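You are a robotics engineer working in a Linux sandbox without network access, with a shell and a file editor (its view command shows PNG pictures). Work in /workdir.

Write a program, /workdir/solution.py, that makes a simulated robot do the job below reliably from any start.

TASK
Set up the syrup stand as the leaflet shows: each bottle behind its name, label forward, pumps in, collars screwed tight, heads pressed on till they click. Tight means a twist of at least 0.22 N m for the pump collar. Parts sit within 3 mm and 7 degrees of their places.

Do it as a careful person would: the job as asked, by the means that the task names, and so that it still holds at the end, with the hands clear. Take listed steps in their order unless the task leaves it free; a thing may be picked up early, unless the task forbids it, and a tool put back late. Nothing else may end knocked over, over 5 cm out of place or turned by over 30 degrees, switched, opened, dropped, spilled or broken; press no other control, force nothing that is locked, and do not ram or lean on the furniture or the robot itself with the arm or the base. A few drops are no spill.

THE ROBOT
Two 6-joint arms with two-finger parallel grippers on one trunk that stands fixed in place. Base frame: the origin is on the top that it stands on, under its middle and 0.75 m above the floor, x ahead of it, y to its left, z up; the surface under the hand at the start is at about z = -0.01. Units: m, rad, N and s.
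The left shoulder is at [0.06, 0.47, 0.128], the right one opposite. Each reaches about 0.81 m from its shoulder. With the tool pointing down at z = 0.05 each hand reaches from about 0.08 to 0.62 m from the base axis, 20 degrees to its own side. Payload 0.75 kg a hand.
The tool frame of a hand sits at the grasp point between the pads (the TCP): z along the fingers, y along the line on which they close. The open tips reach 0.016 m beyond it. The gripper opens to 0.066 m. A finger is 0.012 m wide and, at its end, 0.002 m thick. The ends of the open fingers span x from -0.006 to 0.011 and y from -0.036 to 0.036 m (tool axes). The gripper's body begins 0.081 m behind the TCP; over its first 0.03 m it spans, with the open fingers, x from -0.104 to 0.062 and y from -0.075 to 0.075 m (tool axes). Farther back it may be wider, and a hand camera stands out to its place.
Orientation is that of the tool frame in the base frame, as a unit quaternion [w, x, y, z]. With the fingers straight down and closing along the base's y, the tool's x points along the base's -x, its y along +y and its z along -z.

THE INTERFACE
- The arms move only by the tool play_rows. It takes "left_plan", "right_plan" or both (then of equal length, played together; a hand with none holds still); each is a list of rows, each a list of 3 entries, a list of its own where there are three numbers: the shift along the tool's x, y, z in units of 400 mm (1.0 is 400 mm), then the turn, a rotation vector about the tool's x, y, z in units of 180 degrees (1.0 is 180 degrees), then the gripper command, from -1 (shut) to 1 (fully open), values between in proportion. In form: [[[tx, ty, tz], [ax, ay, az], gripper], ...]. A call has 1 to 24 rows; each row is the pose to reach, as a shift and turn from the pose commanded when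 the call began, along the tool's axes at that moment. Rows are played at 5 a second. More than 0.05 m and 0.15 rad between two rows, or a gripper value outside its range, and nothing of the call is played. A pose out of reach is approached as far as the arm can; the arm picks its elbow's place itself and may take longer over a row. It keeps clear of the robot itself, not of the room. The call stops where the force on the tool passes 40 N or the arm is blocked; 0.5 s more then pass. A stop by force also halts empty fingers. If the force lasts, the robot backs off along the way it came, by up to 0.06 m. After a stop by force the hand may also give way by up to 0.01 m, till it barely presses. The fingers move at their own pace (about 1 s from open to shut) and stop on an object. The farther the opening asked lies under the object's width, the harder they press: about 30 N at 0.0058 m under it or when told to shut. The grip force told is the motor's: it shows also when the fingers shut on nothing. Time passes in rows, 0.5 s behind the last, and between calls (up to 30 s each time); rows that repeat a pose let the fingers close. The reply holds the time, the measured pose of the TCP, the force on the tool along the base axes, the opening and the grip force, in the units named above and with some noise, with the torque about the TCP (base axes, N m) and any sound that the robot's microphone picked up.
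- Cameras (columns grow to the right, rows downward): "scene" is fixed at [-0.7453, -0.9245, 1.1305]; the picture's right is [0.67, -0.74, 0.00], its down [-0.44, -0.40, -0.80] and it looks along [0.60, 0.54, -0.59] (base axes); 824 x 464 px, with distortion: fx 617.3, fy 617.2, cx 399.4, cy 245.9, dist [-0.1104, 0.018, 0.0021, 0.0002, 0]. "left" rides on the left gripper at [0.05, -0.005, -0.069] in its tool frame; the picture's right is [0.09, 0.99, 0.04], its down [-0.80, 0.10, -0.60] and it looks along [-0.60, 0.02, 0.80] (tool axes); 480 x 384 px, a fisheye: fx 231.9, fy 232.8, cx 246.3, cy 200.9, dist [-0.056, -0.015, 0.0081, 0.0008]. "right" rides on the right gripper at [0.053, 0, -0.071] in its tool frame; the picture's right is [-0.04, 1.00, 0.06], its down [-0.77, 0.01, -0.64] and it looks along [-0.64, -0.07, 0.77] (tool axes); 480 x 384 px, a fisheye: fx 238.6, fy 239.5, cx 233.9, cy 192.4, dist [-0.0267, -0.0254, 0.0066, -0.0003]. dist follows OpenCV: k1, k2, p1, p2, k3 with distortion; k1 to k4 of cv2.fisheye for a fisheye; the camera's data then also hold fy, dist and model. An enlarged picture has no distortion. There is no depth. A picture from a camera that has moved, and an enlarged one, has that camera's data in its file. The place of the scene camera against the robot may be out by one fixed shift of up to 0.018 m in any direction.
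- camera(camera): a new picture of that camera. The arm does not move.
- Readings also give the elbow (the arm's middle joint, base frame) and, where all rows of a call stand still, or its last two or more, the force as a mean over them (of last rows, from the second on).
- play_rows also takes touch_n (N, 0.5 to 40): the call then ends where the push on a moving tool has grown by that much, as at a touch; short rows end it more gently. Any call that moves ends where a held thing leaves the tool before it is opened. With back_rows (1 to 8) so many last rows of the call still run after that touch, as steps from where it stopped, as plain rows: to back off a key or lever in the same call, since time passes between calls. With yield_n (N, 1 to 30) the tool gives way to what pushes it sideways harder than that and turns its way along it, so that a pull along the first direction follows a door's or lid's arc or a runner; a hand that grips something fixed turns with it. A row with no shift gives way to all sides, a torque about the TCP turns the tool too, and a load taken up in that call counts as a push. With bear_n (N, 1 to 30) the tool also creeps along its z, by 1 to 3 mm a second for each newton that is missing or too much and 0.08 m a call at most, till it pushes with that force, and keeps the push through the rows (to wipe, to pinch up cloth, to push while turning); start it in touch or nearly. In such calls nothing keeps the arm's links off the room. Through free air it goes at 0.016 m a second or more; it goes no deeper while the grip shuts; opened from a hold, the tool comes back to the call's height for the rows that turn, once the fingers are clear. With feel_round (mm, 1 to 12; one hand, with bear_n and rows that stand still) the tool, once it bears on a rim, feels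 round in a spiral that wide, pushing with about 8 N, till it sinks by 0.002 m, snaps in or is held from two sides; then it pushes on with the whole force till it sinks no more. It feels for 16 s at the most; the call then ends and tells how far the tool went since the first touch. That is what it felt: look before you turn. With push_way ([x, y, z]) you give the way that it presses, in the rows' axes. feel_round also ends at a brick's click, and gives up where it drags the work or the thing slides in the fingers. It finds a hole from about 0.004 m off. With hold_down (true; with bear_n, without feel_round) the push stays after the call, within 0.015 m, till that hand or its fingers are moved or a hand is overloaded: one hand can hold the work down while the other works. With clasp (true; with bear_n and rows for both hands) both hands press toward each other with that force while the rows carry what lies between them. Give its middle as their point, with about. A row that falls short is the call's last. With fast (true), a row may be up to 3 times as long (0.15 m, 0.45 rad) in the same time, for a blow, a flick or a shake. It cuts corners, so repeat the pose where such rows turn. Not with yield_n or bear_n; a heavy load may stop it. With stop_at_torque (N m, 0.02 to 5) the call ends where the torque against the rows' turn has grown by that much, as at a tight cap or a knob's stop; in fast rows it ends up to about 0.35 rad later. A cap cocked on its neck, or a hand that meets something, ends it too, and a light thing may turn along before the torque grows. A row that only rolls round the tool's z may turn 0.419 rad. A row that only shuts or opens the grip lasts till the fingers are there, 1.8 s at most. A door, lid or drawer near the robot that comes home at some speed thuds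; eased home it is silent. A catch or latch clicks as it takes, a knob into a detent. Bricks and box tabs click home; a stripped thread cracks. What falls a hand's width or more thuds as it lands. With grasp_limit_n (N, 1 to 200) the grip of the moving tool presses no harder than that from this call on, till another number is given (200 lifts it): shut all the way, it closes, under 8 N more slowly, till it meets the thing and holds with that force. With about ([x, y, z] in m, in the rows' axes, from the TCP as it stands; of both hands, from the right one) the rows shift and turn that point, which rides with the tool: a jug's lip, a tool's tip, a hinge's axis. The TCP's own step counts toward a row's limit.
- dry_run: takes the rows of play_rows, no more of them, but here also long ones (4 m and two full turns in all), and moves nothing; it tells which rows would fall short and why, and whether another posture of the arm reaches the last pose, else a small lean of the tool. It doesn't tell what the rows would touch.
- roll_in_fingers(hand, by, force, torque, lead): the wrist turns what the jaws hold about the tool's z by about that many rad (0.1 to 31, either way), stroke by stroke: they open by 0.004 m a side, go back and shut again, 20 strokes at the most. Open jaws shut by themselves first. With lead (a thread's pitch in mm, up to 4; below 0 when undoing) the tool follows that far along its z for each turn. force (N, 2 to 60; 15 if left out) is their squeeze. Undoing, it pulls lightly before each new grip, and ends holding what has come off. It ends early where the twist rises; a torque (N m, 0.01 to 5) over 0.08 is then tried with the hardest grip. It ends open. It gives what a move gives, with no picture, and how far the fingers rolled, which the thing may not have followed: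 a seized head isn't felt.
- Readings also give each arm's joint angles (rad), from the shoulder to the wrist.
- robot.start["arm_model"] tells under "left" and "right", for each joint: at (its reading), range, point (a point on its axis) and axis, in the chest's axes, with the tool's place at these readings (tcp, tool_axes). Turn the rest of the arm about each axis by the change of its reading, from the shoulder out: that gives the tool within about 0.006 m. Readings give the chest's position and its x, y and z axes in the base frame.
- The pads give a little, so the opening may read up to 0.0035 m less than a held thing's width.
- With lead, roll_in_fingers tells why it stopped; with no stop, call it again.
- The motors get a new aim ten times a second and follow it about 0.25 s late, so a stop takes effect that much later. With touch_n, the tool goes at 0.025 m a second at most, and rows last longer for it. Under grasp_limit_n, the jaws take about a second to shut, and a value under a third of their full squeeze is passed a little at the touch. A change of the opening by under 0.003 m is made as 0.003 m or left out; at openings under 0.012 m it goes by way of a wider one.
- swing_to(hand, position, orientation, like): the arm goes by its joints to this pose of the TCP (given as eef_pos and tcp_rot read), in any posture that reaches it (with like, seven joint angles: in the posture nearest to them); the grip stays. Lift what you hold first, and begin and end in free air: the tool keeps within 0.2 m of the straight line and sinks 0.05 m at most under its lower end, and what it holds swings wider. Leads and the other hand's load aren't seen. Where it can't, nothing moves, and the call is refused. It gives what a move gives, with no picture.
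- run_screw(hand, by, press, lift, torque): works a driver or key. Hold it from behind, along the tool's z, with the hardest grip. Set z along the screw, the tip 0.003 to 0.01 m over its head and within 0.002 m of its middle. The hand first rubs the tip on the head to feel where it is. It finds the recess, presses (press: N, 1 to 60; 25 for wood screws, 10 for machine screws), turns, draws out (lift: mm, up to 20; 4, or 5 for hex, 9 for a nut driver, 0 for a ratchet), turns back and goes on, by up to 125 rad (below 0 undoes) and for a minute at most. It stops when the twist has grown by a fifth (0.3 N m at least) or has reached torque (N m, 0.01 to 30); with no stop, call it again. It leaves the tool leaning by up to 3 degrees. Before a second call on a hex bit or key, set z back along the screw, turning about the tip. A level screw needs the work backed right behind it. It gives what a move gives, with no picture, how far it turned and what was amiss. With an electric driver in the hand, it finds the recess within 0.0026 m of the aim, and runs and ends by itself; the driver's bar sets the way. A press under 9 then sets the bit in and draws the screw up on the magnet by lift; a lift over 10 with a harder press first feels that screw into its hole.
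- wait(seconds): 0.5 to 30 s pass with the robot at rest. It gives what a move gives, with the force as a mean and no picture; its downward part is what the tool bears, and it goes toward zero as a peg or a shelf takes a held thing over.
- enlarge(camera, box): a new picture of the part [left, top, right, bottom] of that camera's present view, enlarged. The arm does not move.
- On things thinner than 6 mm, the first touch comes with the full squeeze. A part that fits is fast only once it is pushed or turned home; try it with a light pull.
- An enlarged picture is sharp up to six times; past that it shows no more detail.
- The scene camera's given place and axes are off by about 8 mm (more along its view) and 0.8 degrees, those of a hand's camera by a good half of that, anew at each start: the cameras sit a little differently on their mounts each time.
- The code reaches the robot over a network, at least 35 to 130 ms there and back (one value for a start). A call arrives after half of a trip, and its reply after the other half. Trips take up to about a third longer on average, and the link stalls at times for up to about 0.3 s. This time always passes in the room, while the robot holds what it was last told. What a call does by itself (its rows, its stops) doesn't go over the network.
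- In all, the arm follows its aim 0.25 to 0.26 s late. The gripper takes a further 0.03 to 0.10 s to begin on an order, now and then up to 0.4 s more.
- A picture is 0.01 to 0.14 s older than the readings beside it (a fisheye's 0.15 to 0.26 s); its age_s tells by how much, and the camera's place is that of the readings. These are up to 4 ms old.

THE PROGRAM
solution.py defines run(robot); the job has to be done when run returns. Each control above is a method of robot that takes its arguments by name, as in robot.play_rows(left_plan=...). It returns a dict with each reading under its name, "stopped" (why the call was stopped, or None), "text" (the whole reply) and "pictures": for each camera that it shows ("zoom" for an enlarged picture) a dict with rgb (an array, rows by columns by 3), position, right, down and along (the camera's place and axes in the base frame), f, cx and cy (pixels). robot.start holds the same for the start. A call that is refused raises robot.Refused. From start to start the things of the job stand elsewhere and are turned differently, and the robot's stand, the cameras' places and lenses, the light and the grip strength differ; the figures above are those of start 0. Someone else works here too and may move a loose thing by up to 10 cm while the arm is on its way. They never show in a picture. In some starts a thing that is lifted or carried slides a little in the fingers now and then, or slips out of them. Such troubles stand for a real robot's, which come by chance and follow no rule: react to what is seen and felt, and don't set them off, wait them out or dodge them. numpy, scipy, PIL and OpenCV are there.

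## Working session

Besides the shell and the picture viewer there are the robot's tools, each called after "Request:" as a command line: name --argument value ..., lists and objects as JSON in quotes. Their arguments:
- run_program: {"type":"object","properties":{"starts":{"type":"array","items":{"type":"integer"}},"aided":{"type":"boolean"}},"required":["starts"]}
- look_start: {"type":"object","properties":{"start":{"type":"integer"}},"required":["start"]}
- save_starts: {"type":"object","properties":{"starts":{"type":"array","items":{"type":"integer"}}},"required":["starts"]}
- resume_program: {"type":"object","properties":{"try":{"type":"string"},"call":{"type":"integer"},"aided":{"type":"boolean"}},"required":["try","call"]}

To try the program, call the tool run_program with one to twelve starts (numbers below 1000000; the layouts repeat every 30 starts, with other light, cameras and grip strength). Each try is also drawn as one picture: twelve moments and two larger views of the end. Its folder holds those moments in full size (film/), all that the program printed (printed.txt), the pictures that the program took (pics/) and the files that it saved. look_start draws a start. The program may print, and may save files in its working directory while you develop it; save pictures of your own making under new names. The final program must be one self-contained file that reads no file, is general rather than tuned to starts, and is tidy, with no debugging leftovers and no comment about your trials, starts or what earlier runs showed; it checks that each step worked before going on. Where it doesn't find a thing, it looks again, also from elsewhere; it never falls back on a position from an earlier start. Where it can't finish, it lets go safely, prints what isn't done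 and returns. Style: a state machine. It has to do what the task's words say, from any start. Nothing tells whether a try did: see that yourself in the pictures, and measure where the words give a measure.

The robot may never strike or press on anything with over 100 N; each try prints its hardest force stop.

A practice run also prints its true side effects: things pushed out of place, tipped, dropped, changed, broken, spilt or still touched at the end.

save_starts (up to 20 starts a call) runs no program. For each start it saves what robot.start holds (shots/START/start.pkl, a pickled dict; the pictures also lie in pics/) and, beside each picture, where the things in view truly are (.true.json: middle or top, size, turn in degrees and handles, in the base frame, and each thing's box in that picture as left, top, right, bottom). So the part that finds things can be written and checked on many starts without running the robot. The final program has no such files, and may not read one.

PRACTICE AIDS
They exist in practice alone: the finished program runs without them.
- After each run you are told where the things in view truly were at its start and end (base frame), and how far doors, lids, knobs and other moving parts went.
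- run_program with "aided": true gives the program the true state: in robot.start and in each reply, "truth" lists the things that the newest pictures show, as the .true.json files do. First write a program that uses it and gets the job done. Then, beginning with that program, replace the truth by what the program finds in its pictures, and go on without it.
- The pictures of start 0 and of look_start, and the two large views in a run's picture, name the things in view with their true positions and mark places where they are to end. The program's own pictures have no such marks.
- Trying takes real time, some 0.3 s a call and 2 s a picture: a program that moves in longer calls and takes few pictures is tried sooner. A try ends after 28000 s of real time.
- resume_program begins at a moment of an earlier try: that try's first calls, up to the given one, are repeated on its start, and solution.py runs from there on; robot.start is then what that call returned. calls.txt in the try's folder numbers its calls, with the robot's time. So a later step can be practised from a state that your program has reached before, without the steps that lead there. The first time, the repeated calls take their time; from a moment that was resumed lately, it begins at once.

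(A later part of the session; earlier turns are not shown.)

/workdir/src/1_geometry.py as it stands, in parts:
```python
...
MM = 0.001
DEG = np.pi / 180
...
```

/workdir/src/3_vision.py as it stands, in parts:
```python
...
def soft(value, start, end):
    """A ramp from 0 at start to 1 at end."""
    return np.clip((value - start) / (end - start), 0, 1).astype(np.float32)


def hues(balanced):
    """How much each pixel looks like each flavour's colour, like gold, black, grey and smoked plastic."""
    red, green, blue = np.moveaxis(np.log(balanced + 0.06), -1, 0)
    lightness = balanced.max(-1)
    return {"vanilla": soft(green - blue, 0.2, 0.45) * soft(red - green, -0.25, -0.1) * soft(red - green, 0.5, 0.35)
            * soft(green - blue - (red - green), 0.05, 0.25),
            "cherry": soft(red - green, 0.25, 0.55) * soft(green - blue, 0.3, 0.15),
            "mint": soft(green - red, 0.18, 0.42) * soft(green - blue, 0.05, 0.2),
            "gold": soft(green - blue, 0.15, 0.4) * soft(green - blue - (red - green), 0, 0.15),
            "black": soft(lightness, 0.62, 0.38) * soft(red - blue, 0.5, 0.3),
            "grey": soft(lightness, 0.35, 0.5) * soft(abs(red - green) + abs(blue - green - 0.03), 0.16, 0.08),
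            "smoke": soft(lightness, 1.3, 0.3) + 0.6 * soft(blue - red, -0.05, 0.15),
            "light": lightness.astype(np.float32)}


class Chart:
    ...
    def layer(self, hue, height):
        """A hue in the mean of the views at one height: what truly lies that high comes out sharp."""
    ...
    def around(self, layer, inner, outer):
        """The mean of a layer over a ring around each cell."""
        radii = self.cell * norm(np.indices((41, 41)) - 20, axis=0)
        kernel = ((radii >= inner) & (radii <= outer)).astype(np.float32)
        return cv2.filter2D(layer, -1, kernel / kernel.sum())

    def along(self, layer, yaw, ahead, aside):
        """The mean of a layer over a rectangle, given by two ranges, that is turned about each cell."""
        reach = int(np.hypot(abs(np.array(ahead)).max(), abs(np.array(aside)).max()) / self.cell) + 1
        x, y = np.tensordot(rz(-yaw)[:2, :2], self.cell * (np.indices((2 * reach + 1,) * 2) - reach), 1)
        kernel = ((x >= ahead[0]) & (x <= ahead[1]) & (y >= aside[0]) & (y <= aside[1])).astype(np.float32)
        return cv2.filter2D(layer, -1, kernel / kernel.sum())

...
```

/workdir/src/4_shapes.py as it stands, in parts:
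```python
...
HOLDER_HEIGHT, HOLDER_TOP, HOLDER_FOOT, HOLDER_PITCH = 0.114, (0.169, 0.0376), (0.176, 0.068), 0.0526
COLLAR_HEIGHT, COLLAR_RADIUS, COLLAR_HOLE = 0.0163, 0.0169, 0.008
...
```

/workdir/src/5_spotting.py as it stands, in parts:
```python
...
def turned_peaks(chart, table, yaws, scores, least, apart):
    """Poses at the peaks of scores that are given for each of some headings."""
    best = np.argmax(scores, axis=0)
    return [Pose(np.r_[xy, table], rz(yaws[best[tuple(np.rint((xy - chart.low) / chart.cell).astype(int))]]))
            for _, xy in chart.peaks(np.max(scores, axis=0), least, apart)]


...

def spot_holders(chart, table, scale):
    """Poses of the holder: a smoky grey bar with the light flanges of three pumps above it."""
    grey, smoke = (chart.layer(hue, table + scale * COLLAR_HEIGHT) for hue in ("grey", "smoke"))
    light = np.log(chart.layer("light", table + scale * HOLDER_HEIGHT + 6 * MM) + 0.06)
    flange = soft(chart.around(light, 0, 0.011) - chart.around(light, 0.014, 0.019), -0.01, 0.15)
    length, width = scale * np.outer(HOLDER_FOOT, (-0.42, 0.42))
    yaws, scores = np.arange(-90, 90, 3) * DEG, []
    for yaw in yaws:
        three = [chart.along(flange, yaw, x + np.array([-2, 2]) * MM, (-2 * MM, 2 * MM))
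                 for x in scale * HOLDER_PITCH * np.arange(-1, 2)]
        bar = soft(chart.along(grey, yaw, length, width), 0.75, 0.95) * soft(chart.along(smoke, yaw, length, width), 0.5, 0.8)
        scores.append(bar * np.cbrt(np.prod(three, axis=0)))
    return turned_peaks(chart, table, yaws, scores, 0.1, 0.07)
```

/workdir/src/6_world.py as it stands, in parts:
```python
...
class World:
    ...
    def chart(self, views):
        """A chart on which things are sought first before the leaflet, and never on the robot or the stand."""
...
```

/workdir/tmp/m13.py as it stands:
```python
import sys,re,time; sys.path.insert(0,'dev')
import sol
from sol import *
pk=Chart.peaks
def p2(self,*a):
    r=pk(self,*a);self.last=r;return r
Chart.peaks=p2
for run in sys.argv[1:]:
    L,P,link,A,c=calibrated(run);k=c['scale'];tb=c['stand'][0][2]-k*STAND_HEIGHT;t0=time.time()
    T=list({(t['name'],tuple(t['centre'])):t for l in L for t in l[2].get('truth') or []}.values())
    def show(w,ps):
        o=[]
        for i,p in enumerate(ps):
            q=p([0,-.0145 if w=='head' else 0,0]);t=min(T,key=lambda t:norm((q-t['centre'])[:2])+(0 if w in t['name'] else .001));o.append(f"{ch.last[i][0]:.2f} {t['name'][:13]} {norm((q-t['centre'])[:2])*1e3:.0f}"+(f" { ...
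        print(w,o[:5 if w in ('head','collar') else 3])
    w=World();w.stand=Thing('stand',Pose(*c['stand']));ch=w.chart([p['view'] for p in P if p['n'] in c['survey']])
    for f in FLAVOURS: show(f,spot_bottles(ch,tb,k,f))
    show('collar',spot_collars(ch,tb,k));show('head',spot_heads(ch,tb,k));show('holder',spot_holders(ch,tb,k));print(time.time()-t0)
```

View /workdir/tmp/a.png

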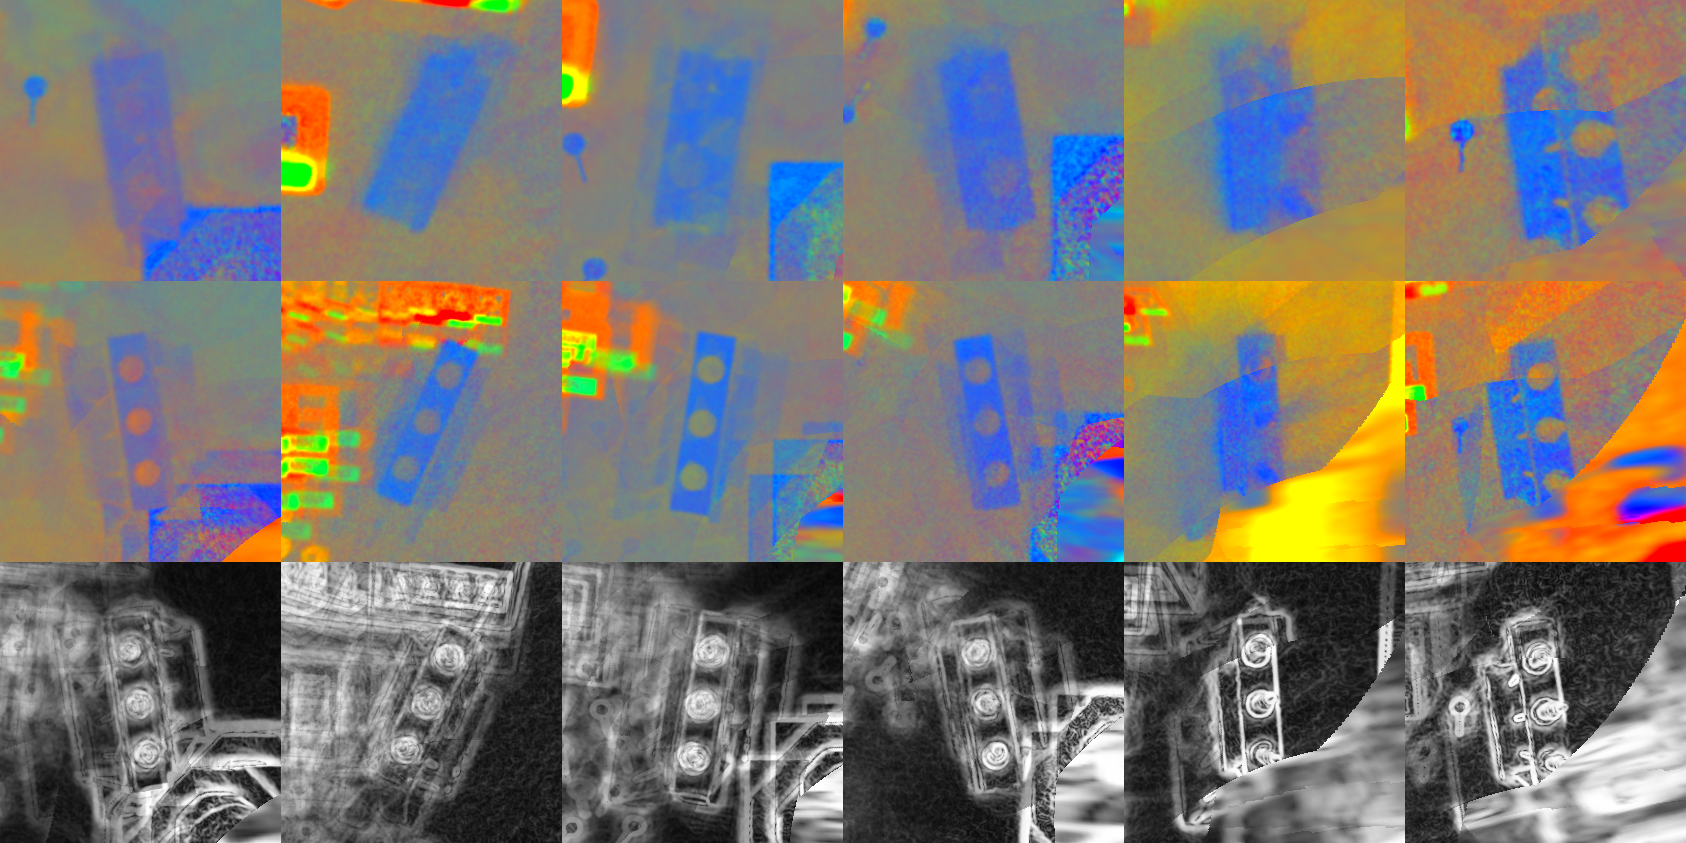

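```bash
cd /workdir && python3 - <<'EOF'
p='src/5_spotting.py';s=open(p).read()
a=s.index('def spot_holders')
s=s[:a]+'''def spot_holders(chart, table, scale):
    """Poses of the holder: a bluish steel bar with the white flanges of three pumps on it."""
    grey, steel = (chart.layer(hue, table + scale * HOLDER_HEIGHT + 3 * MM) for hue in ("grey", "steel"))
    flange = (chart.around(steel, 0.0145, 0.018) - chart.around(steel, 0, 0.01)) * soft(chart.around(grey, 0, 0.018), 0.7, 1)
    yaws, cell = np.arange(-90, 90, 3) * DEG, np.array([-2, 2]) * MM
    scores = [np.min([chart.along(flange, yaw, slot * scale * HOLDER_PITCH + cell, cell) for slot in (-1, 0, 1)], axis=0)
              for yaw in yaws]
    return turned_peaks(chart, table, yaws, scores, 0.04, 0.03)


'''
open(p,'w').write(s)
p='src/3_vision.py';s=open(p).read()
s=s.replace('''"smoke": soft(lightness, 1.3, 0.3) + 0.6 * soft(blue - red, -0.05, 0.15),''','''"steel": soft(blue - red, -0.1, 0.15),''').replace("grey and smoked plastic.","grey and steel, and how light it is.")
s=s.replace("abs(blue - green - 0.03), 0.16, 0.08)","abs(blue - green), 0.2, 0.12)")
open(p,'w').write(s)
EOF
python3 tmp/m13.py runs/012_* runs/011_start4 runs/011_start28| grep -A1 '^holder'
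```

```text
holder ['0.14 pump head 34 35d', '0.14 pump holder 1 1d', '0.13 pump collar 46 11d']
5.467089891433716
--
holder ['0.15 pump holder 6 0d', '0.14 pump collar 18 54d', '0.10 syrup pump 8 -162d']
5.257845401763916
--
holder ['0.19 pump holder 3 0d', '0.10 wooden hopper 45 128d', '0.08 syrup pump 234 16d']
4.976897239685059
--
holder ['0.16 pump collar 46 174d', '0.14 pump holder 5 -2d', '0.14 pump head 27 -161d']
5.305989742279053
--
holder ['0.15 pump head 93 49d', '0.14 pump collar 78 118d', '0.10 copper ground 29 34d']
4.907502889633179
--
holder ['0.20 pump holder 7 -1d', '0.11 syrup pump 14 -92d', '0.10 syrup pump 8 89d']
5.541649341583252
```

```bash
cd /workdir && python3 - <<'EOF'
p='src/5_spotting.py';s=open(p).read()
a=s.index('    grey, steel = (chart');b=s.index('    yaws, cell =')
s=s[:a]+'''    steel = chart.layer("steel", table + scale * HOLDER_HEIGHT + 3 * MM)
    foot = soft(chart.around(chart.layer("grey", table + scale * COLLAR_HEIGHT), 0, 0.025), 0.3, 0.9)
    flange = foot * (chart.around(steel, 0.0145, 0.018) - chart.around(steel, 0, 0.01))
'''+s[b:]
open(p,'w').write(s)
p='src/3_vision.py';s=open(p).read()
s=s.replace('soft(blue - red, -0.1, 0.15)','soft(blue - red, -0.04, 0.12)').replace('"grey": soft(lightness, 0.35, 0.5) * soft(','"grey": soft(abs(lightness - 0.7), 0.35, 0.18) * soft(')
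open(p,'w').write(s)
EOF
python3 tmp/m13.py runs/012_* runs/011_start4 runs/011_start28| grep '^holder'
```

```text
holder ['0.21 pump holder 1 1d', '0.13 syrup pump 9 -110d', '0.07 pump head 24 42d']
holder ['0.24 pump holder 6 0d', '0.17 syrup pump 6 -162d', '0.13 bean hopper 35 112d']
holder ['0.29 pump holder 3 0d', '0.12 syrup pump 11 13d', '0.09 syrup pump 9 -98d']
holder ['0.23 pump holder 5 -2d', '0.13 syrup pump 10 83d', '0.10 pump head 44 -120d']
holder ['0.10 pump head 89 49d', '0.08 pump holder 30 -4d', '0.08 bean hopper 88 46d']
holder ['0.32 pump holder 7 -1d', '0.12 syrup pump 61 167d', '0.11 syrup pump 70 149d']
```

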